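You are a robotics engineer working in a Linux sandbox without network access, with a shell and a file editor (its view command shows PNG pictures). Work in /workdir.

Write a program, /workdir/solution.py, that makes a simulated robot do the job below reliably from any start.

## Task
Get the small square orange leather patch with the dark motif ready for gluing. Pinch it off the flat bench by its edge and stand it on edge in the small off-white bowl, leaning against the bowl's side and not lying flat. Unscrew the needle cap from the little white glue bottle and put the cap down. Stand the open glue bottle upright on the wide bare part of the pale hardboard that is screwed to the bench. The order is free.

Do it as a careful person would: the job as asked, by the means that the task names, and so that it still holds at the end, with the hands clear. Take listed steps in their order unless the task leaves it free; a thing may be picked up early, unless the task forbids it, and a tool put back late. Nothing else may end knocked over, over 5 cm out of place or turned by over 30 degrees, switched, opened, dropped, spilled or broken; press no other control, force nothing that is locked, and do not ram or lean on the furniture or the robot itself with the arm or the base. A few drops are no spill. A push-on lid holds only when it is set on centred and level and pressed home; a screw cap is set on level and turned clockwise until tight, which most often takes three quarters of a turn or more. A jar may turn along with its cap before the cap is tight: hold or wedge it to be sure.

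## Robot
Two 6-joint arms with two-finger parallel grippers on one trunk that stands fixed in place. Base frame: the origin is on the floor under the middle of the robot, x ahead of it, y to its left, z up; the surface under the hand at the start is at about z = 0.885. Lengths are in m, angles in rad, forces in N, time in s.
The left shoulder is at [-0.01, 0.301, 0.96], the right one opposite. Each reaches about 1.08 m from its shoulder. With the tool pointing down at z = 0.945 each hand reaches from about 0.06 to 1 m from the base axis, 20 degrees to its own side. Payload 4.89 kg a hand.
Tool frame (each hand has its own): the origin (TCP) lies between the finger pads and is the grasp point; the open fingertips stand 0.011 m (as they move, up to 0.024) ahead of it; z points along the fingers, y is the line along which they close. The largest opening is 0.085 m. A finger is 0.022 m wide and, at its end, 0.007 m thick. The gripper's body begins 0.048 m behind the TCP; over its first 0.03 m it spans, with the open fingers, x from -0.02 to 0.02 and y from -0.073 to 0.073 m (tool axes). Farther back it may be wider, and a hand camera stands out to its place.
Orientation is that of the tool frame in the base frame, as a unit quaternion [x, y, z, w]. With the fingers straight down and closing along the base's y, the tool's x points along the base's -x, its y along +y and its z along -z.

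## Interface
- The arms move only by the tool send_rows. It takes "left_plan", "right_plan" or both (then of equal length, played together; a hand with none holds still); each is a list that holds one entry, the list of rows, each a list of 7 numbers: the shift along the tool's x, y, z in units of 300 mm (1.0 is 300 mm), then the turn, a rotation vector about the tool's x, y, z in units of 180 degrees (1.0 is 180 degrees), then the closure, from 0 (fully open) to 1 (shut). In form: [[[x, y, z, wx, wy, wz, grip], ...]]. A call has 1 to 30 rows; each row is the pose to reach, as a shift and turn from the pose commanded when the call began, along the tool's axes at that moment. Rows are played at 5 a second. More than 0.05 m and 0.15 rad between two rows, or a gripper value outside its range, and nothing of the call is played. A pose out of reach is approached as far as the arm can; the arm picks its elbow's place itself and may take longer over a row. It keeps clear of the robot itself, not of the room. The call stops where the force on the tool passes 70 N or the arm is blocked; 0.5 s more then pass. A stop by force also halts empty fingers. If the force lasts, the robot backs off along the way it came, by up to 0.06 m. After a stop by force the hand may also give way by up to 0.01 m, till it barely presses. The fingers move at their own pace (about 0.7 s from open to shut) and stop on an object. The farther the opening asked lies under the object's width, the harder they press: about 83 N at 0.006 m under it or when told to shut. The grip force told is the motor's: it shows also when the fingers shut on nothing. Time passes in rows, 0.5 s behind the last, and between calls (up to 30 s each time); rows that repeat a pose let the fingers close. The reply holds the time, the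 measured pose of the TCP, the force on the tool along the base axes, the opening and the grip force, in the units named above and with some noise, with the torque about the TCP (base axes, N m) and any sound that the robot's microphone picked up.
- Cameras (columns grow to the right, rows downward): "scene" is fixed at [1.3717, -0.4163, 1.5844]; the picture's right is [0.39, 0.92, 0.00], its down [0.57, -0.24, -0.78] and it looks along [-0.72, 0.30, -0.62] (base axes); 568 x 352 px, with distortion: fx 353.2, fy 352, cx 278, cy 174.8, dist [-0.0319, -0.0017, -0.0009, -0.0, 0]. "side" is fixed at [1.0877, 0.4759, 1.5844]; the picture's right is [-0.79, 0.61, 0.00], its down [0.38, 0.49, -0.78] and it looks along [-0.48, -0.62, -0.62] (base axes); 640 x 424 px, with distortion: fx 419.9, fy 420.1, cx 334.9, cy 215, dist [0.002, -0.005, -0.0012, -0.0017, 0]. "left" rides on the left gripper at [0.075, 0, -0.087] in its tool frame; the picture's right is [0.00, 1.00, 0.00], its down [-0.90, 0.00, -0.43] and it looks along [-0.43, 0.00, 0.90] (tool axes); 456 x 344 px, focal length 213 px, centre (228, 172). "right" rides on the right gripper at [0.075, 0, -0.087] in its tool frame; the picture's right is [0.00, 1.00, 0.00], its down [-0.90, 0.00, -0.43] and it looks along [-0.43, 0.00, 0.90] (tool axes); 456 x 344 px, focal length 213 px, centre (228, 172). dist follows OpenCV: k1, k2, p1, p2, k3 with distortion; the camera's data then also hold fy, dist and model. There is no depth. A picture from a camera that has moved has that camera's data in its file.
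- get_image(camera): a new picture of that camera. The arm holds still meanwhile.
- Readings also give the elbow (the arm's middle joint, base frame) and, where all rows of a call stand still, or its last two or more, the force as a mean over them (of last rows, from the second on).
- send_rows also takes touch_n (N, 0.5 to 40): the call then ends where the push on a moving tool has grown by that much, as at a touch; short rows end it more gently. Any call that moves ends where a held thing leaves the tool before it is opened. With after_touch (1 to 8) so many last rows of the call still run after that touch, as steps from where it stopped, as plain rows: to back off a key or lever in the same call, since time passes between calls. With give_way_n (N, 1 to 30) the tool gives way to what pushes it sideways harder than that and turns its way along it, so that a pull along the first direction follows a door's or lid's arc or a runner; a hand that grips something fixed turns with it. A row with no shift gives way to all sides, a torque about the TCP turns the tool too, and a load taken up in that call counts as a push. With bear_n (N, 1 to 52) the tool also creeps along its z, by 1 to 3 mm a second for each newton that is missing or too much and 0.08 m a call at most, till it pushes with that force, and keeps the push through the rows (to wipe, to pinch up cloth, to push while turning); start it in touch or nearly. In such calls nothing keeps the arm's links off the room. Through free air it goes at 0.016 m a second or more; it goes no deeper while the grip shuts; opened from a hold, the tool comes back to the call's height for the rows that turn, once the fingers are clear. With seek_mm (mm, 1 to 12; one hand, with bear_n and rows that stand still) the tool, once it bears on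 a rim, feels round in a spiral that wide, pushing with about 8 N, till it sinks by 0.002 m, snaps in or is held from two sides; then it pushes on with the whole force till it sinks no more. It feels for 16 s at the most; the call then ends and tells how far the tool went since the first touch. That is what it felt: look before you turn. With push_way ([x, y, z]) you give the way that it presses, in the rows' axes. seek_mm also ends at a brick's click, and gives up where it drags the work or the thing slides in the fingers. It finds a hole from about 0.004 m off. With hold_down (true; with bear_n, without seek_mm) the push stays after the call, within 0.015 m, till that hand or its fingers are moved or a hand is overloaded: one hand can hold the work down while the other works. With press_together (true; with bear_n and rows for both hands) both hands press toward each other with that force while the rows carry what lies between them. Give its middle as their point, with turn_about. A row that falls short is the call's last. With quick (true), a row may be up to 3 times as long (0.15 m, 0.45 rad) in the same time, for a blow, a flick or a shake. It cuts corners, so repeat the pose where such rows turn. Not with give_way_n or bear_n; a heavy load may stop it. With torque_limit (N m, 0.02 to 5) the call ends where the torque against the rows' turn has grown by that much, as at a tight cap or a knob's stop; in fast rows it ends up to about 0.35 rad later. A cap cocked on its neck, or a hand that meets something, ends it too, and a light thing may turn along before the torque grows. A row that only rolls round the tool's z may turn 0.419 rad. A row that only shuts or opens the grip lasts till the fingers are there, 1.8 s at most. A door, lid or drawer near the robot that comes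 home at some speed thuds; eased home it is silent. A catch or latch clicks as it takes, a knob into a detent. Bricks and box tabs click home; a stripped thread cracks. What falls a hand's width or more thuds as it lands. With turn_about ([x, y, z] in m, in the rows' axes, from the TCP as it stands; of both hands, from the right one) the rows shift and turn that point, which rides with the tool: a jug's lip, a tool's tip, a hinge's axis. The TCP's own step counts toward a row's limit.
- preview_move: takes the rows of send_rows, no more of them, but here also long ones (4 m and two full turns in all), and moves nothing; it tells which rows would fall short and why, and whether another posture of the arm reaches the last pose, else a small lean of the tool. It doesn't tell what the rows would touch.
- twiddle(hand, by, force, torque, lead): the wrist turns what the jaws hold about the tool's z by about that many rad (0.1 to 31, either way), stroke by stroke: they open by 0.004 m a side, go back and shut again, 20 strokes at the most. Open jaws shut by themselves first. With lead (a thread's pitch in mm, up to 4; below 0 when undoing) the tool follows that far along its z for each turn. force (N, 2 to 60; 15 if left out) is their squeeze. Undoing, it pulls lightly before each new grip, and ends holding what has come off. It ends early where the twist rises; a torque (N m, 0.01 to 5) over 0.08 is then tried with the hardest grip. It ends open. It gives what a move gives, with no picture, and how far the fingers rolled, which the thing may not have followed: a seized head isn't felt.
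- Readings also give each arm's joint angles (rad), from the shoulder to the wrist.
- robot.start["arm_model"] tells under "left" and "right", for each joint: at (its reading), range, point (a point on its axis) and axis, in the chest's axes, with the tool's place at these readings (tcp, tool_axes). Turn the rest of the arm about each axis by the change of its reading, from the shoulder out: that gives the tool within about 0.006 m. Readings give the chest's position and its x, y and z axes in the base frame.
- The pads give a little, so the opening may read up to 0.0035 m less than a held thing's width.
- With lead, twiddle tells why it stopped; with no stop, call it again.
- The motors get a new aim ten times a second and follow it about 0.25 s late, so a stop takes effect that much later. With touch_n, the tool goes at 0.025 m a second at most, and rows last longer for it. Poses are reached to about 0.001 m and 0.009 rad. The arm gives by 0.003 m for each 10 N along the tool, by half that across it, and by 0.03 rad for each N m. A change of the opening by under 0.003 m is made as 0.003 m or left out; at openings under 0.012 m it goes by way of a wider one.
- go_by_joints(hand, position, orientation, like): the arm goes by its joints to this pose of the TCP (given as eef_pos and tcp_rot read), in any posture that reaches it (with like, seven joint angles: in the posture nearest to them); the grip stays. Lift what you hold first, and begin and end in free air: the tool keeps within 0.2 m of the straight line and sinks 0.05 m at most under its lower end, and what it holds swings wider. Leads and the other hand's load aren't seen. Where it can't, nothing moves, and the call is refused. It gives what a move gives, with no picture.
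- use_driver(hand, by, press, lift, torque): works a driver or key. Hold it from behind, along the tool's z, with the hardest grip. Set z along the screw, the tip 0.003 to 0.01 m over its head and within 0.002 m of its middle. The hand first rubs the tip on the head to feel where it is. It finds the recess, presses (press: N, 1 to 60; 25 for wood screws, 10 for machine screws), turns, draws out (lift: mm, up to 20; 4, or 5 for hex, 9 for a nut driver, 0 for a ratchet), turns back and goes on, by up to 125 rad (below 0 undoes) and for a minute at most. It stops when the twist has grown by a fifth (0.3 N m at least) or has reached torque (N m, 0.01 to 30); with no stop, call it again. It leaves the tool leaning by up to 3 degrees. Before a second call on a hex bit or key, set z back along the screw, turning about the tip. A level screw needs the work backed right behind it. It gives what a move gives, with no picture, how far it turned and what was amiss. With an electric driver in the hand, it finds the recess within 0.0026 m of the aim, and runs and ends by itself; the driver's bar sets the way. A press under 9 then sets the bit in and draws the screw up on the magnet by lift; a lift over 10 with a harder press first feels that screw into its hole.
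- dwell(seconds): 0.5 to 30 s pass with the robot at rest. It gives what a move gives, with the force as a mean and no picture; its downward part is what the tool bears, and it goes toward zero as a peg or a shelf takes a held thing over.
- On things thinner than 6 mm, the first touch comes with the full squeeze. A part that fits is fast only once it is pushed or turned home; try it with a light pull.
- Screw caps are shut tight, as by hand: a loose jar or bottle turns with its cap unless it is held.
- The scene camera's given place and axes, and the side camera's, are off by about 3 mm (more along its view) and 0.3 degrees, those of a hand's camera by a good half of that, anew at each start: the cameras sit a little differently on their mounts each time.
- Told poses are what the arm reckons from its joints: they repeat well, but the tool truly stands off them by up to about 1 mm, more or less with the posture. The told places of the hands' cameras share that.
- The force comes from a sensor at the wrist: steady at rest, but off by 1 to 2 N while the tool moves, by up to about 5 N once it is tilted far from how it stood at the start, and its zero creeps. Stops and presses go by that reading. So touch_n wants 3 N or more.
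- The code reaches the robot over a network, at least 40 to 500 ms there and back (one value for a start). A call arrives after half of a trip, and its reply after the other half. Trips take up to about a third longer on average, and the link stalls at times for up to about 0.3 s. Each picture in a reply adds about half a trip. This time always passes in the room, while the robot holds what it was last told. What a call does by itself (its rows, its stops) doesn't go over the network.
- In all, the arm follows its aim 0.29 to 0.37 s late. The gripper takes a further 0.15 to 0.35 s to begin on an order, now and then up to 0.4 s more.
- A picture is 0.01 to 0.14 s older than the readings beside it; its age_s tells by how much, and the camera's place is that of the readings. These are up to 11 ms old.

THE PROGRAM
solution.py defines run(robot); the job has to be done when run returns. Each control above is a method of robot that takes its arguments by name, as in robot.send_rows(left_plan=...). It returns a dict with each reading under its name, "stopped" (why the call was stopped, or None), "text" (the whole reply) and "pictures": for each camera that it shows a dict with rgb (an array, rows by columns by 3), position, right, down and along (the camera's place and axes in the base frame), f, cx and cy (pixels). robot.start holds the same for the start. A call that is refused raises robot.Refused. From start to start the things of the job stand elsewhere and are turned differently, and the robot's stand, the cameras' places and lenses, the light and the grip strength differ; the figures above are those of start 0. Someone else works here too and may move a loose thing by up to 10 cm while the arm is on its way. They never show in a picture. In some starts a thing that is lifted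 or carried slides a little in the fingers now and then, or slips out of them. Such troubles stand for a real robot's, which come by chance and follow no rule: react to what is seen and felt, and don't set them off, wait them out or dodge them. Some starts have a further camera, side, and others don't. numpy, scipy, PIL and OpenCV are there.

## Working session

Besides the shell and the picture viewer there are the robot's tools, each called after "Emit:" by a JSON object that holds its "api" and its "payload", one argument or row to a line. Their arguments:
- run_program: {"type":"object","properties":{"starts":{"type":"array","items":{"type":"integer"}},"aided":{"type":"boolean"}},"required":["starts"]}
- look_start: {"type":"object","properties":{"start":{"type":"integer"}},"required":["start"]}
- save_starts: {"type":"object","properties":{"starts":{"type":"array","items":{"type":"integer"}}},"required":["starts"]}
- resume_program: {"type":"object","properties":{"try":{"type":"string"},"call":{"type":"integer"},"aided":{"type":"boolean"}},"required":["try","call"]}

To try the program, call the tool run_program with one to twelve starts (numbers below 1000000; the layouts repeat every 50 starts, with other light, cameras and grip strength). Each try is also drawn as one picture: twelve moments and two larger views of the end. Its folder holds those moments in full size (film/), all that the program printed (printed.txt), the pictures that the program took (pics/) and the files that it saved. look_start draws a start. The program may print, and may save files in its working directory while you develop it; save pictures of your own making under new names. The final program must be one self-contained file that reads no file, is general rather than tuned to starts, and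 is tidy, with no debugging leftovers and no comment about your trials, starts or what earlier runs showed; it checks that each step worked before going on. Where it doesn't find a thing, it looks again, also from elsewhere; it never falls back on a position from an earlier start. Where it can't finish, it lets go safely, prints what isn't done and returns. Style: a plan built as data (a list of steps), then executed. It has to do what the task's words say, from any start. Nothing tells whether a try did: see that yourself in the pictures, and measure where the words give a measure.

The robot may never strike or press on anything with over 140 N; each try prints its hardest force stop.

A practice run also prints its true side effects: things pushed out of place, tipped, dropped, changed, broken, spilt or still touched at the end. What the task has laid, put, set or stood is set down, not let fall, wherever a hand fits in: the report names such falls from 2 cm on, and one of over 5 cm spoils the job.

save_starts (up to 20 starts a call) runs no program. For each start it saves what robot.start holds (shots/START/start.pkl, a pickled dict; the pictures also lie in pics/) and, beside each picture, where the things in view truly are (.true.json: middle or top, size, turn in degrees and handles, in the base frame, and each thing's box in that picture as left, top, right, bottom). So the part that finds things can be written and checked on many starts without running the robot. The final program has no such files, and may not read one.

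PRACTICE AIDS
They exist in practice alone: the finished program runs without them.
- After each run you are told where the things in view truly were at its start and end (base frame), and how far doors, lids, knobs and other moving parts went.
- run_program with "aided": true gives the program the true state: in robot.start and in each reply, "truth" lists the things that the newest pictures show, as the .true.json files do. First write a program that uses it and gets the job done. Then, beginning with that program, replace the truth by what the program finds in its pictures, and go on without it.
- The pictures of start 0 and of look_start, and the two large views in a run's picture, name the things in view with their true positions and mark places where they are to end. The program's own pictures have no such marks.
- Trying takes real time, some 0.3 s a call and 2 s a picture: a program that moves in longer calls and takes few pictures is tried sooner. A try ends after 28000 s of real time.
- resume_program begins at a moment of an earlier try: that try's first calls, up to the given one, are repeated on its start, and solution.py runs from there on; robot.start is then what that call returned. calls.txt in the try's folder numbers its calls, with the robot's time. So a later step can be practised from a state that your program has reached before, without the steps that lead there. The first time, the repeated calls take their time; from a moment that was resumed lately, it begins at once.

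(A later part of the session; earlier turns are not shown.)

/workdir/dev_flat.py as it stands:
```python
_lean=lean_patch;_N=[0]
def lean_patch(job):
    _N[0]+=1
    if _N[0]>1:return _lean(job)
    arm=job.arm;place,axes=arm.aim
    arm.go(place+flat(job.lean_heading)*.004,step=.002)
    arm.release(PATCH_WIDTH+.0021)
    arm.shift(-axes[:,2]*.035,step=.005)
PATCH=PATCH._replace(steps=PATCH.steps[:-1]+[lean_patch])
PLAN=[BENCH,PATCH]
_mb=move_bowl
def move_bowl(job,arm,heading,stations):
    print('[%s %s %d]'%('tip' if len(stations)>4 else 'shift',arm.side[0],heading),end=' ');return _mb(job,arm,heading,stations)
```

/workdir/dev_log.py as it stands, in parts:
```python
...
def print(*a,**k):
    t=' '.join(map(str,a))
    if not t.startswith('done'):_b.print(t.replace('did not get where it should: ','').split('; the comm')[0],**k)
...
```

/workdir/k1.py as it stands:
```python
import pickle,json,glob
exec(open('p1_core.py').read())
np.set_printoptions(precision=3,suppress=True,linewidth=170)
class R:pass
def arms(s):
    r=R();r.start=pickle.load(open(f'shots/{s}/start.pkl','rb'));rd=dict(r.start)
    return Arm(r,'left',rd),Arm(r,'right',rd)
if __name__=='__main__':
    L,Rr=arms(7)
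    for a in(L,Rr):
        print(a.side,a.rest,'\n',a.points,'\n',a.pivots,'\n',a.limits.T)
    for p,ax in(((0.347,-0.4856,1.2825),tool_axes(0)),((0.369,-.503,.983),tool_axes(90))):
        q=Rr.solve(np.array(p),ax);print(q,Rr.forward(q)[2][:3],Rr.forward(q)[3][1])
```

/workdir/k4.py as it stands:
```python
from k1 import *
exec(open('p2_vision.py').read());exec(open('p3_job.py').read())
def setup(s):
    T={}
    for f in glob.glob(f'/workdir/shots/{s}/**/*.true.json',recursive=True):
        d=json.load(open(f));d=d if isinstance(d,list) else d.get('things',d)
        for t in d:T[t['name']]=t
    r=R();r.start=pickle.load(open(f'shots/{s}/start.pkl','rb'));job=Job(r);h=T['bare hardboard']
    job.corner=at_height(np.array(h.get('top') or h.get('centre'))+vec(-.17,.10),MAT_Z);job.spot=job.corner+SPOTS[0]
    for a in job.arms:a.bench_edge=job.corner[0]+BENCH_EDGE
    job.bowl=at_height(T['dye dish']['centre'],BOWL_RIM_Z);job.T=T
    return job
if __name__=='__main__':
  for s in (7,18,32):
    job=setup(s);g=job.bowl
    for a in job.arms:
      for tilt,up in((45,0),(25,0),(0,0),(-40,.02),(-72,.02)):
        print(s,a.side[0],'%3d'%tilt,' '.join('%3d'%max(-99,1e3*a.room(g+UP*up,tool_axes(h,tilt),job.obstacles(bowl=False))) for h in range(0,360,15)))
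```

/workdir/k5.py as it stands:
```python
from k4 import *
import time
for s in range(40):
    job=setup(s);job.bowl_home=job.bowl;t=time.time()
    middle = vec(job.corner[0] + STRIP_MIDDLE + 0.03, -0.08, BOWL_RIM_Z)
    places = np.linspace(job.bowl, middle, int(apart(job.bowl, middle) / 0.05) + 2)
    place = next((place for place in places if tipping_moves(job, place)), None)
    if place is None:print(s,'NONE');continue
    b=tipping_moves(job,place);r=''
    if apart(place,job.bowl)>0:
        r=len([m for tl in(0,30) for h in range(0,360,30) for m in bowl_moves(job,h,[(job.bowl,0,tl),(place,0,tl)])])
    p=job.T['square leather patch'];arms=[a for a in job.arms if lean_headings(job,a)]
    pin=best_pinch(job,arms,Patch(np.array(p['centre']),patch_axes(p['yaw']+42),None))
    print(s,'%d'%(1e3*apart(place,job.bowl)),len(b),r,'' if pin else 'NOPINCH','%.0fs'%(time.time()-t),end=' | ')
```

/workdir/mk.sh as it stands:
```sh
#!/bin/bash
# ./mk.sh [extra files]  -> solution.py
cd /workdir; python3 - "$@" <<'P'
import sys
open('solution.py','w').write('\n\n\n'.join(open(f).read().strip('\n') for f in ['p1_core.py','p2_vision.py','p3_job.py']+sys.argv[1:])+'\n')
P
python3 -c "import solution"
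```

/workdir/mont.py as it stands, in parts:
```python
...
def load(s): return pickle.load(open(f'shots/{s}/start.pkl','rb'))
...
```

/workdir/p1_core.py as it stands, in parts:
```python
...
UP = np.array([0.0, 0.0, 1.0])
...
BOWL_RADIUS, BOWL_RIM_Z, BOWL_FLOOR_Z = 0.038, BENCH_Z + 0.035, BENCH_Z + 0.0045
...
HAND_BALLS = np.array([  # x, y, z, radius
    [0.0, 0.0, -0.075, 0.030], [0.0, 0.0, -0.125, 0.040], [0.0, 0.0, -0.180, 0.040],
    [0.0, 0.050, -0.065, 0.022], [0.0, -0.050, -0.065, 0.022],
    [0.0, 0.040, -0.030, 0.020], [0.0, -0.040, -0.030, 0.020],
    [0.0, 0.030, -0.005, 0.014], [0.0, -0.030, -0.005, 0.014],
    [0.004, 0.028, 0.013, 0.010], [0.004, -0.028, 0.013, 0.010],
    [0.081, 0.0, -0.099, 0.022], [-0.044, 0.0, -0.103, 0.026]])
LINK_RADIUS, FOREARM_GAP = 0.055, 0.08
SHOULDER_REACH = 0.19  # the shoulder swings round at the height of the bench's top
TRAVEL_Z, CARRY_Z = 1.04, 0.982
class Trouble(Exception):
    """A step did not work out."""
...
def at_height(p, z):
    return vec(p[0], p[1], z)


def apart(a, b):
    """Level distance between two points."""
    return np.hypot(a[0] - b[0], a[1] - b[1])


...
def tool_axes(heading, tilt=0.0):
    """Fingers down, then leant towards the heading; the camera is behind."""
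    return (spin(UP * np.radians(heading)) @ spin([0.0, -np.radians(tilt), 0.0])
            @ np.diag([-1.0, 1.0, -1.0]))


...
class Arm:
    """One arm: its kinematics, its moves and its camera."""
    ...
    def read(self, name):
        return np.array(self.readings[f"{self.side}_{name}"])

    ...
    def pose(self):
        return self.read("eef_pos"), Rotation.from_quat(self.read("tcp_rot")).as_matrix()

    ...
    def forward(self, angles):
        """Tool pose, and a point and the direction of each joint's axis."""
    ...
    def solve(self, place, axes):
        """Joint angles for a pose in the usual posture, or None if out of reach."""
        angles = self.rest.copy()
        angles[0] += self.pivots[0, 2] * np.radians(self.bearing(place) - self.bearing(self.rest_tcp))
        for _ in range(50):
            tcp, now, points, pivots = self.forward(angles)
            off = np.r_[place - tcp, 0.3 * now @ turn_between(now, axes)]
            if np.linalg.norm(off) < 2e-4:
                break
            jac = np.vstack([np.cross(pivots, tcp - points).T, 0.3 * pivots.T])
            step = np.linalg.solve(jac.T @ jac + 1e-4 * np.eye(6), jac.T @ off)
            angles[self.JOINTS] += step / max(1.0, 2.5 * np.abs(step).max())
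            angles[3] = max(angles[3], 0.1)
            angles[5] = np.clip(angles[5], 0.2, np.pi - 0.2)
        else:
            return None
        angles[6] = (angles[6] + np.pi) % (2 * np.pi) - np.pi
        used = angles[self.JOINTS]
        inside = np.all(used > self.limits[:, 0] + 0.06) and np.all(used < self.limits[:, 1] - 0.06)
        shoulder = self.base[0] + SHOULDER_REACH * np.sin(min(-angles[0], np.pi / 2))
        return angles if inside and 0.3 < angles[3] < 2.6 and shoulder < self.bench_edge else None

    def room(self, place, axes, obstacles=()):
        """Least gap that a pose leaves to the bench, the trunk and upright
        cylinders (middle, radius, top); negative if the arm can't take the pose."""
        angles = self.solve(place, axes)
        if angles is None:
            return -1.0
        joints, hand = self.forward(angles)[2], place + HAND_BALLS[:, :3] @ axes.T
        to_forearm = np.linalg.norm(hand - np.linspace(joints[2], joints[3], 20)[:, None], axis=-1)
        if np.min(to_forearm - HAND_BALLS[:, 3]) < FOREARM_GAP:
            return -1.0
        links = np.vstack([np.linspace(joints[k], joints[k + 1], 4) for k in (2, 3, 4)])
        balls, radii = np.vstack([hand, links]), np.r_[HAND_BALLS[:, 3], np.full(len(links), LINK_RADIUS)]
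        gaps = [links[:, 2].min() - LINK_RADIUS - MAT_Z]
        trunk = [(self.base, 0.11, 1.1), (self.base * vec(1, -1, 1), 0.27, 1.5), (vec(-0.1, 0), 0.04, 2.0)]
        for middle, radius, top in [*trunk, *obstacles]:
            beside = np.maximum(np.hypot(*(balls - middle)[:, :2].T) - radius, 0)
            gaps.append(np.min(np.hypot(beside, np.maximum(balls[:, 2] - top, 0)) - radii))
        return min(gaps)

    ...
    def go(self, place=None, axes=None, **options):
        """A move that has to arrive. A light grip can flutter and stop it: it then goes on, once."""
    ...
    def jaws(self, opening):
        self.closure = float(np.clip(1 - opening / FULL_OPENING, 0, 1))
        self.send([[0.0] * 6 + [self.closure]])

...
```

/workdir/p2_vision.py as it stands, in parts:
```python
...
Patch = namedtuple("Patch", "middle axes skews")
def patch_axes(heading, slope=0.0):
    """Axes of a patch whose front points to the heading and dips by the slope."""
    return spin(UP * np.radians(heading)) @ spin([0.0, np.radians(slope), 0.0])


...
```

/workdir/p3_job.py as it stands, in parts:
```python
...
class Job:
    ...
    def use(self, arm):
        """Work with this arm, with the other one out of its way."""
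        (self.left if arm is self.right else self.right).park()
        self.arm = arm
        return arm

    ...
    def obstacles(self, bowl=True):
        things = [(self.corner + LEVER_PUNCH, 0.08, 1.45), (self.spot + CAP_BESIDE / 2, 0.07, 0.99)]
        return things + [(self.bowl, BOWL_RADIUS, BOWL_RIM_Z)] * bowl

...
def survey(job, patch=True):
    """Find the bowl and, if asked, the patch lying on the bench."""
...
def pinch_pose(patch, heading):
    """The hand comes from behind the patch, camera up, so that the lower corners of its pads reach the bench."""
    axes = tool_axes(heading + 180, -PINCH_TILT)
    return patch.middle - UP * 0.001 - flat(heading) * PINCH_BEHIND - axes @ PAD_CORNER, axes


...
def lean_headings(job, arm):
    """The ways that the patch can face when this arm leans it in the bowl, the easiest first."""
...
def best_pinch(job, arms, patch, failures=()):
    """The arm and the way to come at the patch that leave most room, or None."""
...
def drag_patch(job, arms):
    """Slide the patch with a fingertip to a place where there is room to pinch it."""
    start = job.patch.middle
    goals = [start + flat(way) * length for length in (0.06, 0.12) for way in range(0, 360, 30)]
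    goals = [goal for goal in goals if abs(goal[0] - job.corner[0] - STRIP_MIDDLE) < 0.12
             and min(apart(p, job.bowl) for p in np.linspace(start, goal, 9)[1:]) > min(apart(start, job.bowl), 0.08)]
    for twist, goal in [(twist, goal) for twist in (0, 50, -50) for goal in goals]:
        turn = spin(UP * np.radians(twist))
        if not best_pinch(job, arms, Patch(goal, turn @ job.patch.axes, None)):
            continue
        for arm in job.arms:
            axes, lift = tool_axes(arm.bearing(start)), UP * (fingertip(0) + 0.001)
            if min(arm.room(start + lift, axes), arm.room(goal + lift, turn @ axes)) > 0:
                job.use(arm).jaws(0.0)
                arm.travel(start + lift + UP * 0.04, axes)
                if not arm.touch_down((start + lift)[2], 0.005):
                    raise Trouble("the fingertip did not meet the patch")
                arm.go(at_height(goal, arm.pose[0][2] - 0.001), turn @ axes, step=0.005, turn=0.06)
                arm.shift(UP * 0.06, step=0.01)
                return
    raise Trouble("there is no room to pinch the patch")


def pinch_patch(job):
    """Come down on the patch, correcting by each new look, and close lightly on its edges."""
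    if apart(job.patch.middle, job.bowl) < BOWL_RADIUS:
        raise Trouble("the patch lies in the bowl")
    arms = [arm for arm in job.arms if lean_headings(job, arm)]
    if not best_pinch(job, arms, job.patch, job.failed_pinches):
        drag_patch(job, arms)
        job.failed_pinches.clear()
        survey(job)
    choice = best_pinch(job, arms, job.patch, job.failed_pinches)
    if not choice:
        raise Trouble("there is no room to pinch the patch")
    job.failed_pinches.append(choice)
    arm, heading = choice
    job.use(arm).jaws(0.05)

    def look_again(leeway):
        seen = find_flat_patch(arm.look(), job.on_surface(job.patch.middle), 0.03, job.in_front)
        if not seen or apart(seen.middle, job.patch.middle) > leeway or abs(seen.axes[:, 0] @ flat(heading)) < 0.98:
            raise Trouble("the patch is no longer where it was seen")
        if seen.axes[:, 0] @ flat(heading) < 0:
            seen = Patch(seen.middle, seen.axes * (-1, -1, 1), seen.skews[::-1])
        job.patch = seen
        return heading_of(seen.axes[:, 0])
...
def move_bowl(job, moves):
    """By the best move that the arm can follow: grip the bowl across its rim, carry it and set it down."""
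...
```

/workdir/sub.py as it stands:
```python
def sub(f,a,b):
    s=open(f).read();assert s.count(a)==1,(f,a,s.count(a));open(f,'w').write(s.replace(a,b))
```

```bash
cd /workdir && python3 - <<'P'
from sub import sub
sub('p1_core.py','''        joints, hand = self.forward(angles)[2], place + HAND_BALLS[:, :3] @ axes.T
        to_forearm = np.linalg.norm(hand - np.linspace(joints[2], joints[3], 20)[:, None], axis=-1)
        if np.min(to_forearm - HAND_BALLS[:, 3]) < FOREARM_GAP:
            return -1.0
        links = np.vstack([np.linspace(joints[k], joints[k + 1], 4) for k in (2, 3, 4)])
        balls, radii = np.vstack([hand, links]), np.r_[HAND_BALLS[:, 3], np.full(len(links), LINK_RADIUS)]
''','''        joints = self.forward(angles)[2]
        links = np.vstack([np.linspace(joints[k], joints[k + 1], 4) for k in (2, 3, 4)])
        balls = np.vstack([place + HAND_BALLS[:, :3] @ axes.T, links])
        radii = np.r_[HAND_BALLS[:, 3], np.full(len(links), LINK_RADIUS)]
''')
sub('p1_core.py','LINK_RADIUS, FOREARM_GAP = 0.055, 0.08\n','LINK_RADIUS = 0.055\n')
sub('p1_core.py','''        return angles if inside and 0.3 < angles[3] < 2.6 and shoulder < self.bench_edge else None
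''','''        camera_meets_wrist = angles[5] > 2.62 and abs(np.sin(angles[6])) > 0.9
        usable = inside and 0.3 < angles[3] < 2.6 and shoulder < self.bench_edge and not camera_meets_wrist
        return angles if usable else None
''')
P
time python3 k5.py
```

```text
0 0 5   1s | 1 0 10   1s | 2 0 5   1s | 3 0 3   1s | 4 0 13   1s | 5 0 6   1s | 6 0 10   1s | 7 142 1 14  1s | 8 0 5   1s | 9 0 6   1s | 10 0 4   1s | 11 0 3   1s | 12 0 3   1s | 13 0 7   1s | 14 0 5   1s | 15 0 3   1s | 16 0 6   1s | 17 0 2   1s | 18 47 1 17  1s | 19 0 3   1s | 20 0 4   1s | 21 0 1   1s | 22 0 5   1s | 23 44 1 16  1s | 24 0 4   1s | 25 0 8   1s | 26 0 3   1s | 27 0 5   1s | 28 0 10   1s | 29 0 3  NOPINCH 0s | 30 0 10   1s | 31 0 3   1s | 32 134 2 12 NOPINCH 1s | 33 0 7   1s | 34 0 7   1s | 35 0 16   1s | 36 0 6   1s | 37 44 2 15  1s | 38 0 8   1s | 39 0 13   1s | 
real	0m35.760s
user	0m35.885s
sys	0m0.048s
```

```bash
cd /workdir && cat > k8.py <<'P'
from k4 import *
import re
np.set_printoptions(precision=2,suppress=True,linewidth=170)
src=open('p1_core.py').read().replace('angles[5] > 2.62','angles[5] > 9');G={};exec(src,G);Arm.solve=G['Arm'].solve
for s in range(40):
    job=setup(s);p=job.T['square leather patch'];arms=[a for a in job.arms if lean_headings(job,a)]
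    pa=Patch(np.array(p['centre']),patch_axes(p['yaw']+42),None)
    pin=best_pinch(job,arms,pa)
    if not pin:print(s,'none');continue
    q=pin[0].solve(*pinch_pose(pa,pin[1]))
    if q[5]>2.4:print(s,pin[0].side,round(pin[1]),q)
P
python3 k8.py; python3 - <<'P'
import json
for o in json.load(open('/workdir/runs/042_start19/prev.json')):
    if o[2]==1 and o[3] and o[0] in(1.5,2.5):print(o[:2],o[4][:150])
P
```

```text
24 right 305 [ 0.72  0.36  0.    2.08  2.29  2.52 -1.39]
29 none
30 left 34 [ 1.19  0.42  0.    1.93  2.06  2.5  -1.21]
32 none
[1.5, -1.5] right hand would fall short: row 27, 28, 29, 30 (row 27: the arm would meet the robot's body; short by 0.012 m and 0.052 rad; no clear posture reaches
[1.5, 1.5] right hand would fall short: row 26, 27, 28, 29, 30 (row 26: the arm would meet the robot's body; short by 0.012 m and 0.052 rad; no clear posture rea
[2.5, -1.5] right hand would fall short: row 26, 27, 28, 29, 30 (row 26: the arm would meet the robot's body; short by 0.012 m and 0.052 rad; no clear posture rea
[2.5, 1.5] right hand would fall short: row 25, 26, 27, 28, 29, 30 (row 25: the arm would meet the robot's body; short by 0.011 m and 0.052 rad; no clear posture
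```

```bash
cd /workdir && grep -l drag_patch runs/*/moves.json; cat > k9.py <<'P'
from k4 import *
np.set_printoptions(precision=2,suppress=True,linewidth=170)
for s in (29,32):
    job=setup(s);p=job.T['square leather patch'];arms=[a for a in job.arms if lean_headings(job,a)]
    print(s,p['centre'],p['yaw'],job.bowl,[a.side for a in arms])
    pa=Patch(np.array(p['centre']),patch_axes(p['yaw']+42),None)
    for a in job.arms:
        for h in p['yaw']+42+np.array([0,180]):
            place,axes=pinch_pose(pa,h)
            poses = [(place, axes), (place + UP * 0.1, axes), (at_height(place, CARRY_Z), tool_axes(h + 180))]
            print(' ',a.side,h,[round(a.room(*x,job.obstacles()),3) for x in poses],a.solve(place,axes))
P
python3 k9.py
```

```text
runs/034_start19/moves.json
runs/034_start32/moves.json
runs/037_start32/moves.json
runs/040_start2/moves.json
runs/040_start32/moves.json
runs/040_start5/moves.json
29 [0.366, 0.134, 0.886] -146.0 [ 0.29 -0.25  0.92] ['right']
  right -104.0 [np.float64(0.022), -1.0, np.float64(0.071)] [ 0.98  1.16  0.    0.42  0.65  1.86 -0.21]
  right 76.0 [np.float64(-0.003), np.float64(0.097), np.float64(0.099)] [0.6  0.47 0.   2.31 3.6  1.   2.67]
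  left -104.0 [np.float64(0.043), np.float64(0.104), np.float64(0.128)] [-0.19 -0.02  0.    2.42  1.86  0.73  0.89]
  left 76.0 [np.float64(0.043), np.float64(0.118), np.float64(0.14)] [ 0.87  0.39  0.    1.85  1.55  2.3  -0.67]
32 [0.285, 0.179, 0.886] 69.0 [ 0.32 -0.44  0.92] ['right']
  right 111.0 [np.float64(0.043), np.float64(0.053), np.float64(-0.012)] [0.63 0.44 0.   2.16 2.95 0.66 2.01]
  right 291.0 [np.float64(-0.055), np.float64(-0.055), np.float64(-0.026)] [ 1.23  1.    0.    0.76  0.93  2.13 -0.46]
  left 111.0 [np.float64(0.043), np.float64(0.143), np.float64(0.115)] [ 0.73  0.36  0.    1.85  1.31  1.96 -0.29]
  left 291.0 [-1.0, -1.0, np.float64(0.085)] None
```

```bash
cd /workdir && python3 - <<'P'
import json,numpy as np
for r in '034_start19 034_start32 037_start32 040_start2 040_start32 040_start5'.split():
    M=json.load(open(f'runs/{r}/moves.json'));L=json.load(open(f'runs/{r}/log.json'))
    for k,m in enumerate(M):
        if m[1]=='drag_patch' and m[5]:
            n=M[k+1];f=[(l['t'],x[1]) for l in L for x in l['found'] if x[0]=='find_flat_patch' and x[1]]
            a=[x for t,x in f if t<m[0]][-1];b=[x for t,x in f if t>m[0]][0]
            hd=lambda x:np.degrees(np.arctan2(x[1][1][0],x[1][0][0]))
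            print(r,'finger',((np.array(n[6])-m[6])*1e3).round(1),'patch',((np.array(b[0])-a[0])*1e3).round()[:2],'turn %.0f'%((hd(b)-hd(a)+90)%180-90),'F',M[k-1][9],m[9],n[9],'z',m[6][2],n[4])
P
```

```text
034_start19 finger [60.3  0.2 -0.3] patch [40. -0.] turn 1 F [1.7, -0.4, 0.6] [0.4, -0.1, 3.4] [0.6, -0.3, 3.0] z 0.9107 16
034_start19 finger [61.3  0.7 -0.1] patch [41.  0.] turn 1 F [1.4, 0.1, 0.6] [1.3, 0.0, 1.1] [0.0, 0.7, 4.5] z 0.9107 17
034_start32 finger [59.4  0.6  0.2] patch [41. -1.] turn 1 F [-0.4, -0.5, 0.5] [0.1, -0.3, 1.0] [-1.5, -0.7, 3.0] z 0.9105 16
037_start32 finger [59.9 -0.2 -0.1] patch [35. -0.] turn 1 F [-0.3, -0.6, 0.5] [-0.2, -0.2, 1.2] [-1.4, -0.7, 3.0] z 0.9107 16
040_start2 finger [50.8 29.9 -0.3] patch [40. 24.] turn 1 F [-0.4, -0.2, 0.3] [-0.3, 0.0, 1.5] [-1.2, -0.6, 2.9] z 0.9114 16
040_start32 finger [60.1  1.8 -0.2] patch [44.  1.] turn 0 F [0.4, 0.1, 0.6] [0.4, 0.4, 1.0] [-0.7, -0.4, 2.8] z 0.9108 17
040_start5 finger [59.3 -0.8  0.1] patch [39. -1.] turn -0 F [-0.4, 0.6, 0.0] [-0.6, 0.9, 0.8] [-1.8, 1.5, 2.8] z 0.9103 16
040_start5 finger [29.4 51.7  0. ] patch [20. 35.] turn -1 F [-0.7, 0.6, -0.5] [-0.4, 0.9, 0.5] [-1.2, -0.3, 2.8] z 0.9103 16
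```

```bash
cd /workdir && python3 - <<'P'
from sub import sub
sub('p3_job.py','''                arm.go(at_height(goal, arm.pose[0][2] - 0.001), turn @ axes, step=0.005, turn=0.06)
''','''                arm.go(at_height(goal, arm.pose[0][2] - 0.001), turn @ axes, step=0.004, turn=0.06, bear_n=8)
''')
sub('p3_job.py','''def pinch_patch(job):
    """Come down on the patch, correcting by each new look, and close lightly on its edges."""
    if apart(job.patch.middle, job.bowl) < BOWL_RADIUS:
        raise Trouble("the patch lies in the bowl")
    arms = [arm for arm in job.arms if lean_headings(job, arm)]
    if not best_pinch(job, arms, job.patch, job.failed_pinches):
        drag_patch(job, arms)
        job.failed_pinches.clear()
        survey(job)
    choice = best_pinch(job, arms, job.patch, job.failed_pinches)
    if not choice:
        raise Trouble("there is no room to pinch the patch")
    job.failed_pinches.append(choice)
    arm, heading = choice
    job.use(arm).jaws(0.05)
''','''def choose_pinch(job):
    """An arm that reaches the bowl too, and its way to come at the patch, which is slid aside if need be."""
    for _ in range(4):
        if apart(job.patch.middle, job.bowl) < BOWL_RADIUS:
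            raise Trouble("the patch lies in the bowl")
        arms = [arm for arm in job.arms if lean_headings(job, arm)]
        choice = best_pinch(job, arms, job.patch, job.failed_pinches)
        if choice:
            return choice
        drag_patch(job, arms)
        job.failed_pinches.clear()
        survey(job)
    raise Trouble("there is no room to pinch the patch")


def pinch_patch(job):
    """Come down on the patch, correcting by each new look, and close lightly on its edges."""
    arm, heading = choose_pinch(job)
    job.failed_pinches.append((arm, heading))
    job.use(arm).jaws(0.05)
''')
sub('dev_flat.py','''def move_bowl(job,arm,heading,stations):
    print('[%s %s %d]'%('tip' if len(stations)>4 else 'shift',arm.side[0],heading),end=' ');return _mb(job,arm,heading,stations)
''','''def move_bowl(job,moves):
    print('[%s %d]'%('tip' if moves and len(moves[0][2])>6 else 'shift',len(moves)),end=' ');return _mb(job,moves)
_cf=Arm.can_follow
def _cf2(self,poses):
    r=_cf(self,poses)
    if not r:print('(short)',end=' ')
    return r
Arm.can_follow=_cf2
_dp=drag_patch
def drag_patch(job,arms):print('[drag]',end=' ');return _dp(job,arms)
''')
P
./mk.sh dev_log.py dev_flat.py
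```

```text
(no output)
```

Emit:
{"api": "run_program", "payload": {
  "starts": [32,23,2,20,29,18,21,37],
  "aided": true
}}

```text
start 32: the program ran to its end; ended at 315 s after 156 calls; force stops 0; side effects: none; picture: runs/043_start32/film.png
truly, at the start (base frame, m): square leather patch middle [0.285, 0.179, 0.886], turned 69.0 degrees; dye dish middle [0.316, -0.436, 0.903], turned -128.0 degrees; glue bottle middle [0.888, 0.141, 0.923], turned -90.0 degrees; bare hardboard top [0.66, -0.375, 0.888], turned -90.0 degrees; rounded leather panel middle [0.645, 0.242, 0.896], turned -85.0 degrees; rounded leather panel middle [0.636, 0.256, 0.893], turned -86.0 degrees; rounded leather panel middle [0.647, 0.247, 0.894], turned -83.0 degrees; rounded leather panel middle [0.63, 0.263, 0.891], turned -89.0 degrees; leather pocket strip middle [0.653, 0.084, 0.89], turned -86.0 degrees; leather pocket strip middle [0.656, 0.075, 0.892], turned -90.0 degrees; leather pocket strip middle [0.667, 0.063, 0.895], turned -98.0 degrees; leather pocket strip middle [0.665, 0.063, 0.894], turned -98.0 degrees; rotary tool switch middle [0.591, 0.401, 0.918], slid to 0.0 (shut 0.0, open 0.007); rotary tool middle [0.626, 0.397, 0.9], turned -6.0 degrees; grid mat middle [0.729, 0.05, 0.889], turned -90.0 degrees; sanding drum middle [0.726, 0.386, 0.9], turned to 0.0 degrees (shut 0.0, open 360.0)
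truly, at the end (base frame, m): square leather patch middle [0.29, -0.437, 0.913], turned -105.0 degrees; dye dish middle [0.314, -0.438, 0.903], turned -128.0 degrees; glue bottle middle [0.888, 0.141, 0.923], turned -90.0 degrees; bare hardboard top [0.66, -0.375, 0.888], turned -90.0 degrees; lever punch ram middle [0.66, -0.625, 1.066], slid to -0.0 (shut 0.0, open 0.036); lever punch lever middle [0.688, -0.679, 1.221], turned to -0.0 degrees (shut 0.0, open 90.0); rosette tooling stamp middle [0.625, -0.506, 0.893], turned -90.0 degrees; rotary tool middle [0.626, 0.397, 0.9], turned -6.0 degrees; rounded leather panel middle [0.63, 0.263, 0.891], turned -89.0 degrees; rounded leather panel middle [0.636, 0.256, 0.893], turned -86.0 degrees; rounded leather panel middle [0.647, 0.247, 0.894], turned -83.0 degrees; rounded leather panel middle [0.645, 0.242, 0.896], turned -85.0 degrees; sanding drum middle [0.726, 0.386, 0.9], turned to 0.0 degrees (shut 0.0, open 360.0)
truly, parts that move: rotary tool switch slides from 0 (shut) to 7 (open) mm: 0 at the start, 0 to 0 on the way, 0 at the end; sanding drum turns from 0 (shut) to 360 (open) degrees: 0 at the start, 0 to 0 on the way, 0 at the end; lever punch ram slides from 0 (shut) to 36 (open) mm: -0 at the start, -0 to -0 on the way, -0 at the end; lever punch lever turns from 0 (shut) to 90 (open) degrees: -0 at the start, -0 to -0 on the way, -0 at the end
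[drag] lean None 14 [shift 12] [tip 2] [shift 12] lean 77 102 lean 78 102

start 23: the program ran to its end; ended at 299 s after 145 calls; force stops 0; side effects: none; picture: runs/043_start23/film.png
truly, at the start (base frame, m): square leather patch middle [0.28, 0.017, 0.886], turned -92.0 degrees; dye dish middle [0.341, -0.476, 0.903], turned -175.0 degrees; glue bottle middle [0.938, 0.091, 0.923], turned -90.0 degrees; bare hardboard top [0.71, -0.425, 0.888], turned -90.0 degrees; rosette tooling stamp middle [0.675, -0.556, 0.893], turned -90.0 degrees; rounded leather panel middle [0.695, 0.192, 0.896], turned -85.0 degrees; rounded leather panel middle [0.68, 0.213, 0.891], turned -89.0 degrees; rounded leather panel middle [0.686, 0.206, 0.893], turned -86.0 degrees; lever punch ram middle [0.71, -0.675, 1.066], slid to -0.0 (shut 0.0, open 0.036); rounded leather panel middle [0.697, 0.197, 0.894], turned -83.0 degrees; leather pocket strip middle [0.703, 0.034, 0.89], turned -86.0 degrees; leather pocket strip middle [0.706, 0.025, 0.892], turned -90.0 degrees; leather pocket strip middle [0.715, 0.013, 0.894], turned -98.0 degrees; leather pocket strip middle [0.717, 0.012, 0.895], turned -98.0 degrees; camouflage wallet blank middle [0.728, -0.154, 0.892], turned -104.0 degrees; rotary tool middle [0.676, 0.347, 0.9], turned -6.0 degrees
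truly, at the end (base frame, m): square leather patch middle [0.344, -0.449, 0.912], turned -30.0 degrees; dye dish middle [0.341, -0.472, 0.903], turned -175.0 degrees; glue bottle middle [0.938, 0.091, 0.923], turned -90.0 degrees; bare hardboard top [0.71, -0.425, 0.888], turned -90.0 degrees; lever punch ram middle [0.71, -0.675, 1.066], slid to -0.0 (shut 0.0, open 0.036); rosette tooling stamp middle [0.675, -0.556, 0.893], turned -90.0 degrees; rotary tool middle [0.676, 0.347, 0.9], turned -6.0 degrees; lever punch lever middle [0.738, -0.729, 1.221], turned to -0.0 degrees (shut 0.0, open 90.0)
truly, parts that move: lever punch ram slides from 0 (shut) to 36 (open) mm: -0 at the start, -0 to -0 on the way, -0 at the end; lever punch lever turns from 0 (shut) to 90 (open) degrees: -0 at the start, -0 to -0 on the way, -0 at the end
lean None 15 [shift 15] [tip 1] [shift 15] lean 75 106 lean 75 106

start 2: the program ran to its end; ended at 263 s after 115 calls; force stops 0; side effects: none; picture: runs/043_start2/film.png
truly, at the start (base frame, m): square leather patch middle [0.307, 0.011, 0.886], turned 118.0 degrees; dye dish middle [0.452, -0.217, 0.903], turned -86.0 degrees; glue bottle middle [0.938, 0.141, 0.923], turned -90.0 degrees; bare hardboard top [0.71, -0.375, 0.888], turned -90.0 degrees; camouflage wallet blank middle [0.728, -0.104, 0.892], turned -104.0 degrees; rounded leather panel middle [0.696, 0.242, 0.896], turned -85.0 degrees; rounded leather panel middle [0.68, 0.263, 0.891], turned -89.0 degrees; rounded leather panel middle [0.686, 0.256, 0.893], turned -86.0 degrees; rounded leather panel middle [0.697, 0.247, 0.894], turned -83.0 degrees; leather pocket strip middle [0.703, 0.084, 0.89], turned -86.0 degrees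; leather pocket strip middle [0.706, 0.075, 0.892], turned -90.0 degrees; leather pocket strip middle [0.715, 0.063, 0.894], turned -98.0 degrees; leather pocket strip middle [0.717, 0.062, 0.895], turned -98.0 degrees; rosette tooling stamp middle [0.675, -0.506, 0.893], turned -90.0 degrees
truly, at the end (base frame, m): square leather patch middle [0.479, -0.216, 0.912], turned 115.0 degrees; dye dish middle [0.455, -0.216, 0.903], turned -86.0 degrees; glue bottle middle [0.938, 0.141, 0.923], turned -90.0 degrees; bare hardboard top [0.71, -0.375, 0.888], turned -90.0 degrees; lever punch ram middle [0.71, -0.625, 1.066], slid to -0.0 (shut 0.0, open 0.036); lever punch lever middle [0.738, -0.679, 1.221], turned to -0.0 degrees (shut 0.0, open 90.0); rosette tooling stamp middle [0.675, -0.506, 0.893], turned -90.0 degrees; rotary tool middle [0.676, 0.397, 0.9], turned -6.0 degrees
truly, parts that move: lever punch ram slides from 0 (shut) to 36 (open) mm: -0 at the start, -0 to -0 on the way, -0 at the end; lever punch lever turns from 0 (shut) to 90 (open) degrees: -0 at the start, -0 to -0 on the way, -0 at the end
lean None 15 [tip 5] [drag] lean 68 71 lean 71 71

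start 20: the program ran to its end; ended at 211 s after 103 calls; force stops 0; side effects: none; picture: runs/043_start20/film.png
truly, at the start (base frame, m): square leather patch middle [0.343, -0.281, 0.886], turned -138.0 degrees; dye dish middle [0.478, -0.154, 0.903], turned -158.0 degrees; glue bottle middle [0.938, 0.141, 0.923], turned -90.0 degrees; bare hardboard top [0.71, -0.375, 0.888], turned -90.0 degrees; rounded leather panel middle [0.695, 0.242, 0.896], turned -85.0 degrees; rounded leather panel middle [0.68, 0.263, 0.891], turned -89.0 degrees; rounded leather panel middle [0.686, 0.256, 0.893], turned -86.0 degrees; rounded leather panel middle [0.697, 0.247, 0.894], turned -83.0 degrees; lever punch ram middle [0.71, -0.625, 1.066], slid to -0.0 (shut 0.0, open 0.036); rosette tooling stamp middle [0.675, -0.506, 0.893], turned -90.0 degrees; leather pocket strip middle [0.703, 0.084, 0.89], turned -86.0 degrees; leather pocket strip middle [0.706, 0.075, 0.892], turned -90.0 degrees; rotary tool switch middle [0.641, 0.401, 0.918], slid to 0.0 (shut 0.0, open 0.007); leather pocket strip middle [0.715, 0.063, 0.894], turned -98.0 degrees; leather pocket strip middle [0.717, 0.063, 0.895], turned -98.0 degrees
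truly, at the end (base frame, m): square leather patch middle [0.501, -0.146, 0.913], turned 129.0 degrees; dye dish middle [0.479, -0.154, 0.903], turned -156.0 degrees; glue bottle middle [0.938, 0.141, 0.923], turned -90.0 degrees; bare hardboard top [0.71, -0.375, 0.888], turned -90.0 degrees; lever punch ram middle [0.71, -0.625, 1.066], slid to -0.0 (shut 0.0, open 0.036); rotary tool switch middle [0.641, 0.401, 0.918], slid to 0.0 (shut 0.0, open 0.007); lever punch lever middle [0.738, -0.679, 1.221], turned to -0.0 degrees (shut 0.0, open 90.0); rosette tooling stamp middle [0.675, -0.506, 0.893], turned -90.0 degrees; rotary tool middle [0.676, 0.397, 0.9], turned -6.0 degrees
truly, parts that move: lever punch ram slides from 0 (shut) to 36 (open) mm: -0 at the start, -0 to -0 on the way, -0 at the end; rotary tool switch slides from 0 (shut) to 7 (open) mm: 0 at the start, 0 to 0 on the way, 0 at the end; lever punch lever turns from 0 (shut) to 90 (open) degrees: -0 at the start, -0 to -0 on the way, -0 at the end
lean None 15 [tip 4] lean 76 75 lean 75 75

start 29: the program ran to its end; ended at 257 s after 124 calls; force stops 0; side effects: none; picture: runs/043_start29/film.png
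truly, at the start (base frame, m): square leather patch middle [0.366, 0.134, 0.886], turned -146.0 degrees; dye dish middle [0.293, -0.246, 0.903], turned 140.0 degrees; glue bottle middle [0.938, 0.141, 0.923], turned -90.0 degrees; bare hardboard top [0.71, -0.375, 0.888], turned -90.0 degrees; rounded leather panel middle [0.68, 0.263, 0.891], turned -89.0 degrees; rounded leather panel middle [0.686, 0.256, 0.893], turned -86.0 degrees; rounded leather panel middle [0.696, 0.242, 0.896], turned -85.0 degrees; rounded leather panel middle [0.697, 0.247, 0.894], turned -83.0 degrees; rotary tool switch middle [0.641, 0.401, 0.918], slid to 0.0 (shut 0.0, open 0.007); rotary tool middle [0.676, 0.397, 0.9], turned -6.0 degrees; leather pocket strip middle [0.703, 0.084, 0.89], turned -86.0 degrees; leather pocket strip middle [0.706, 0.075, 0.892], turned -90.0 degrees; leather pocket strip middle [0.715, 0.063, 0.894], turned -98.0 degrees; leather pocket strip middle [0.717, 0.062, 0.895], turned -98.0 degrees; camouflage wallet blank middle [0.728, -0.104, 0.892], turned -104.0 degrees; sanding drum middle [0.776, 0.385, 0.9], turned to 0.0 degrees (shut 0.0, open 360.0)
truly, at the end (base frame, m): square leather patch middle [0.312, -0.267, 0.913], turned -133.0 degrees; dye dish middle [0.299, -0.246, 0.903], turned 143.0 degrees; glue bottle middle [0.938, 0.141, 0.923], turned -90.0 degrees; bare hardboard top [0.71, -0.375, 0.888], turned -90.0 degrees; lever punch ram middle [0.71, -0.625, 1.066], slid to -0.0 (shut 0.0, open 0.036); lever punch lever middle [0.738, -0.679, 1.221], turned to -0.0 degrees (shut 0.0, open 90.0); rosette tooling stamp middle [0.675, -0.506, 0.893], turned -90.0 degrees; rotary tool middle [0.676, 0.397, 0.9], turned -6.0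 degrees
truly, parts that move: rotary tool switch slides from 0 (shut) to 7 (open) mm: 0 at the start, 0 to 0 on the way, 0 at the end; sanding drum turns from 0 (shut) to 360 (open) degrees: 0 at the start, 0 to 0 on the way, 0 at the end; lever punch ram slides from 0 (shut) to 36 (open) mm: -0 at the start, -0 to -0 on the way, -0 at the end; lever punch lever turns from 0 (shut) to 90 (open) degrees: -0 at the start, -0 to -0 on the way, -0 at the end; top drawer slides from 0 (shut) to 475 (open) mm: 0 at the start, 0 to 0 on the way, 0 at the end
[drag] lean None 15 [tip 4] lean 77 76 lean 77 76

start 18: the program ran to its end; ended at 345 s after 160 calls; force stops 0; side effects: none; picture: runs/043_start18/film.png
truly, at the start (base frame, m): square leather patch middle [0.388, -0.013, 0.886], turned 16.0 degrees; dye dish middle [0.378, -0.506, 0.903], turned 41.0 degrees; glue bottle middle [0.938, 0.091, 0.923], turned -90.0 degrees; bare hardboard top [0.71, -0.425, 0.888], turned -90.0 degrees; leather pocket strip middle [0.703, 0.034, 0.89], turned -86.0 degrees; leather pocket strip middle [0.706, 0.025, 0.892], turned -90.0 degrees; rosette tooling stamp middle [0.675, -0.556, 0.893], turned -90.0 degrees; leather pocket strip middle [0.715, 0.013, 0.894], turned -98.0 degrees; rounded leather panel middle [0.695, 0.192, 0.896], turned -85.0 degrees; leather pocket strip middle [0.717, 0.013, 0.895], turned -98.0 degrees; rounded leather panel middle [0.686, 0.206, 0.893], turned -86.0 degrees; rounded leather panel middle [0.68, 0.213, 0.891], turned -89.0 degrees; rounded leather panel middle [0.697, 0.197, 0.894], turned -83.0 degrees; lever punch ram middle [0.71, -0.675, 1.066], slid to -0.0 (shut 0.0, open 0.036); camouflage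 wallet blank middle [0.728, -0.154, 0.892], turned -104.0 degrees; grid mat middle [0.779, 0.0, 0.889], turned -90.0 degrees
truly, at the end (base frame, m): square leather patch middle [0.391, -0.479, 0.913], turned 135.0 degrees; dye dish middle [0.378, -0.501, 0.903], turned 47.0 degrees; glue bottle middle [0.938, 0.091, 0.923], turned -90.0 degrees; bare hardboard top [0.71, -0.425, 0.888], turned -90.0 degrees; lever punch ram middle [0.71, -0.675, 1.066], slid to -0.0 (shut 0.0, open 0.036); rosette tooling stamp middle [0.675, -0.556, 0.893], turned -90.0 degrees; rotary tool middle [0.676, 0.347, 0.9], turned -6.0 degrees; lever punch lever middle [0.738, -0.729, 1.221], turned to -0.0 degrees (shut 0.0, open 90.0)
truly, parts that move: lever punch ram slides from 0 (shut) to 36 (open) mm: -0 at the start, -0 to -0 on the way, -0 at the end; lever punch lever turns from 0 (shut) to 90 (open) degrees: -0 at the start, -0 to -0 on the way, -0 at the end
lean None 14 [shift 17] [tip 1] [shift 17] pinch_patch: the right hand stopped in row 8 (right hand): the held thing left the tool
lean 78 103 lean 78 103

start 21: the program ran to its end; ended at 236 s after 111 calls; force stops 0; side effects: none; picture: runs/043_start21/film.png
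truly, at the start (base frame, m): square leather patch middle [0.398, 0.197, 0.886], turned 56.0 degrees; dye dish middle [0.323, -0.406, 0.903], turned 88.0 degrees; glue bottle middle [0.938, 0.191, 0.923], turned -90.0 degrees; bare hardboard top [0.71, -0.325, 0.888], turned -90.0 degrees; rounded leather panel middle [0.695, 0.292, 0.896], turned -85.0 degrees; rounded leather panel middle [0.68, 0.313, 0.891], turned -89.0 degrees; rounded leather panel middle [0.686, 0.306, 0.893], turned -86.0 degrees; rounded leather panel middle [0.697, 0.297, 0.894], turned -83.0 degrees; leather pocket strip middle [0.703, 0.134, 0.89], turned -86.0 degrees; rosette tooling stamp middle [0.675, -0.456, 0.893], turned -90.0 degrees; leather pocket strip middle [0.706, 0.125, 0.892], turned -90.0 degrees; leather pocket strip middle [0.715, 0.113, 0.894], turned -98.0 degrees; leather pocket strip middle [0.717, 0.113, 0.895], turned -98.0 degrees; lever punch ram middle [0.71, -0.575, 1.066], slid to -0.0 (shut 0.0, open 0.036); rotary tool middle [0.676, 0.447, 0.9], turned -6.0 degrees; grid mat middle [0.779, 0.1, 0.889], turned -90.0 degrees
truly, at the end (base frame, m): square leather patch middle [0.338, -0.382, 0.913], turned -49.0 degrees; dye dish middle [0.326, -0.403, 0.903], turned 81.0 degrees; glue bottle middle [0.938, 0.191, 0.923], turned -90.0 degrees; bare hardboard top [0.71, -0.325, 0.888], turned -90.0 degrees; lever punch ram middle [0.71, -0.575, 1.066], slid to -0.0 (shut 0.0, open 0.036); lever punch lever middle [0.738, -0.629, 1.221], turned to -0.0 degrees (shut 0.0, open 90.0); rotary tool middle [0.676, 0.447, 0.9], turned -6.0 degrees; rosette tooling stamp middle [0.675, -0.456, 0.893], turned -90.0 degrees; rounded leather panel middle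 [0.68, 0.313, 0.891], turned -89.0 degrees; rounded leather panel middle [0.686, 0.306, 0.893], turned -86.0 degrees
truly, parts that move: lever punch ram slides from 0 (shut) to 36 (open) mm: -0 at the start, -0 to -0 on the way, -0 at the end; lever punch lever turns from 0 (shut) to 90 (open) degrees: -0 at the start, -0 to -0 on the way, -0 at the end; rotary tool switch slides from 0 (shut) to 7 (open) mm: 0 at the start, 0 to 0 on the way, 0 at the end
lean None 14 [tip 1] lean 74 105 lean 74 105

start 37: the program ran to its end; ended at 381 s after 162 calls; force stops 0; side effects: none; picture: runs/043_start37/film.png
truly, at the start (base frame, m): square leather patch middle [0.323, -0.031, 0.886], turned 122.0 degrees; dye dish middle [0.314, -0.346, 0.903], turned 162.0 degrees; glue bottle middle [0.888, 0.141, 0.923], turned -90.0 degrees; bare hardboard top [0.66, -0.375, 0.888], turned -90.0 degrees; leather pocket strip middle [0.653, 0.084, 0.89], turned -86.0 degrees; leather pocket strip middle [0.656, 0.075, 0.892], turned -90.0 degrees; leather pocket strip middle [0.667, 0.062, 0.895], turned -98.0 degrees; leather pocket strip middle [0.665, 0.063, 0.894], turned -98.0 degrees; rounded leather panel middle [0.646, 0.242, 0.896], turned -85.0 degrees; rounded leather panel middle [0.647, 0.247, 0.894], turned -83.0 degrees; rounded leather panel middle [0.636, 0.256, 0.893], turned -86.0 degrees; rounded leather panel middle [0.63, 0.263, 0.891], turned -89.0 degrees; grid mat middle [0.729, 0.05, 0.889], turned -90.0 degrees; camouflage wallet blank middle [0.678, -0.104, 0.892], turned -104.0 degrees; rotary tool switch middle [0.591, 0.401, 0.918], slid to 0.0 (shut 0.0, open 0.007); rotary tool middle [0.626, 0.397, 0.9],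 turned -6.0 degrees
truly, at the end (base frame, m): square leather patch middle [0.308, -0.32, 0.912], turned -13.0 degrees; dye dish middle [0.313, -0.343, 0.903], turned 162.0 degrees; glue bottle middle [0.888, 0.141, 0.923], turned -90.0 degrees; bare hardboard top [0.66, -0.375, 0.888], turned -90.0 degrees; lever punch ram middle [0.66, -0.625, 1.066], slid to -0.0 (shut 0.0, open 0.036); lever punch lever middle [0.688, -0.679, 1.221], turned to -0.0 degrees (shut 0.0, open 90.0); rosette tooling stamp middle [0.625, -0.506, 0.893], turned -90.0 degrees; rotary tool middle [0.626, 0.397, 0.9], turned -6.0 degrees; rounded leather panel middle [0.63, 0.263, 0.891], turned -89.0 degrees; rounded leather panel middle [0.636, 0.256, 0.893], turned -86.0 degrees; rounded leather panel middle [0.647, 0.247, 0.894], turned -83.0 degrees; rounded leather panel middle [0.646, 0.242, 0.896], turned -85.0 degrees; sanding drum middle [0.726, 0.385, 0.9], turned to 0.0 degrees (shut 0.0, open 360.0)
truly, parts that move: rotary tool switch slides from 0 (shut) to 7 (open) mm: 0 at the start, 0 to 0 on the way, 0 at the end; lever punch ram slides from 0 (shut) to 36 (open) mm: -0 at the start, -0 to -0 on the way, -0 at the end; sanding drum turns from 0 (shut) to 360 (open) degrees: 0 at the start, 0 to 0 on the way, 0 at the end; lever punch lever turns from 0 (shut) to 90 (open) degrees: -0 at the start, -0 to -0 on the way, -0 at the end
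lean None 14 [shift 15] [tip 2] [shift 15] pinch_patch: the right hand stopped in row 2 (right hand): the held thing left the tool
lean 72 109 lean 71 109
```

```bash
cd /workdir; python3 - <<'P'
import json,numpy as np
for r in '043_start32 043_start2 043_start29'.split():
    M=json.load(open(f'runs/{r}/moves.json'));L=json.load(open(f'runs/{r}/log.json'))
    for k,m in enumerate(M):
        if m[1]=='drag_patch' and m[5]:
            n=M[k+1];f=[(l['t'],x[1]) for l in L for x in l['found'] if x[0]=='find_flat_patch' and x[1]]
            a=[x for t,x in f if t<m[0]][-1];b=[x for t,x in f if t>m[0]][0]
            print(r,'finger',((np.array(n[6])-m[6])*1e3).round(1),'patch',((np.array(b[0])-a[0])*1e3).round()[:2],'F',n[9])
for r in '043_start18 043_start37'.split():
    M=json.load(open(f'runs/{r}/moves.json'))
    k=[i for i,m in enumerate(M) if m[1]=='let_go'][0]
    for m in M[k-5:k]:print(r[4:],m[0],m[1],m[4],(m[5] or '')[11:50],*m[6:])
P
cp p1_core.py v/p1_043.py; cp p2_vision.py v/p2_043.py; cp p3_job.py v/p3_043.py; ./mk.sh dev_log.py
```

```text
043_start32 finger [59.3  0.  -0.4] patch [59. -0.] F [-2.8, -0.5, 7.3]
043_start2 finger [52.8 29.7 -0.3] patch [53. 29.] F [-2.9, -1.4, 8.8]
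043_start29 finger [59.  -0.1 -0.2] patch [59. -1.] F [-2.9, 0.2, 8.3]
start18 252.6 pinch_patch 14 row 9 (right hand): the force on the to [0.3818, -0.3439, 0.9064] 0.0505 0.0 [-2.3, 4.9, -1.7]
start18 253.8 pinch_patch 2  [0.3818, -0.3439, 0.9063] 0.0505 0.1 [-3.3, 4.6, 1.4]
start18 256.7 pinch_patch 1  [0.3822, -0.3428, 0.9072] 0.042 8.6 [-3.4, 6.3, 4.6]
start18 259.2 pinch_patch 3 row 3 (right hand): the held thing left [0.3826, -0.3433, 0.9072] 0.042 4.2 [-2.4, 4.8, -1.2]
start18 261.2 pinch_patch 8 row 8 (right hand): the held thing left [0.3821, -0.3432, 0.9248] 0.0505 0.0 [-2.2, 4.5, -2.2]
start37 279.9 pinch_patch 13 row 10 (right hand): the force on the t [0.2615, -0.1927, 0.906] 0.05 0.0 [1.1, -0.3, 0.0]
start37 281.4 pinch_patch 2  [0.2615, -0.1926, 0.9059] 0.0504 0.5 [1.2, -0.9, 2.8]
start37 284.9 pinch_patch 1  [0.2615, -0.192, 0.9069] 0.0416 26.4 [-1.0, -0.2, 7.6]
start37 286.4 pinch_patch 3 row 2 (right hand): the held thing left [0.2614, -0.192, 0.9069] 0.0416 50.0 [0.6, 0.0, -0.2]
start37 287.5 pinch_patch 8 row 2 (right hand): the held thing left [0.261, -0.192, 0.9088] 0.0407 0.1 [0.9, 0.0, -0.6]
```

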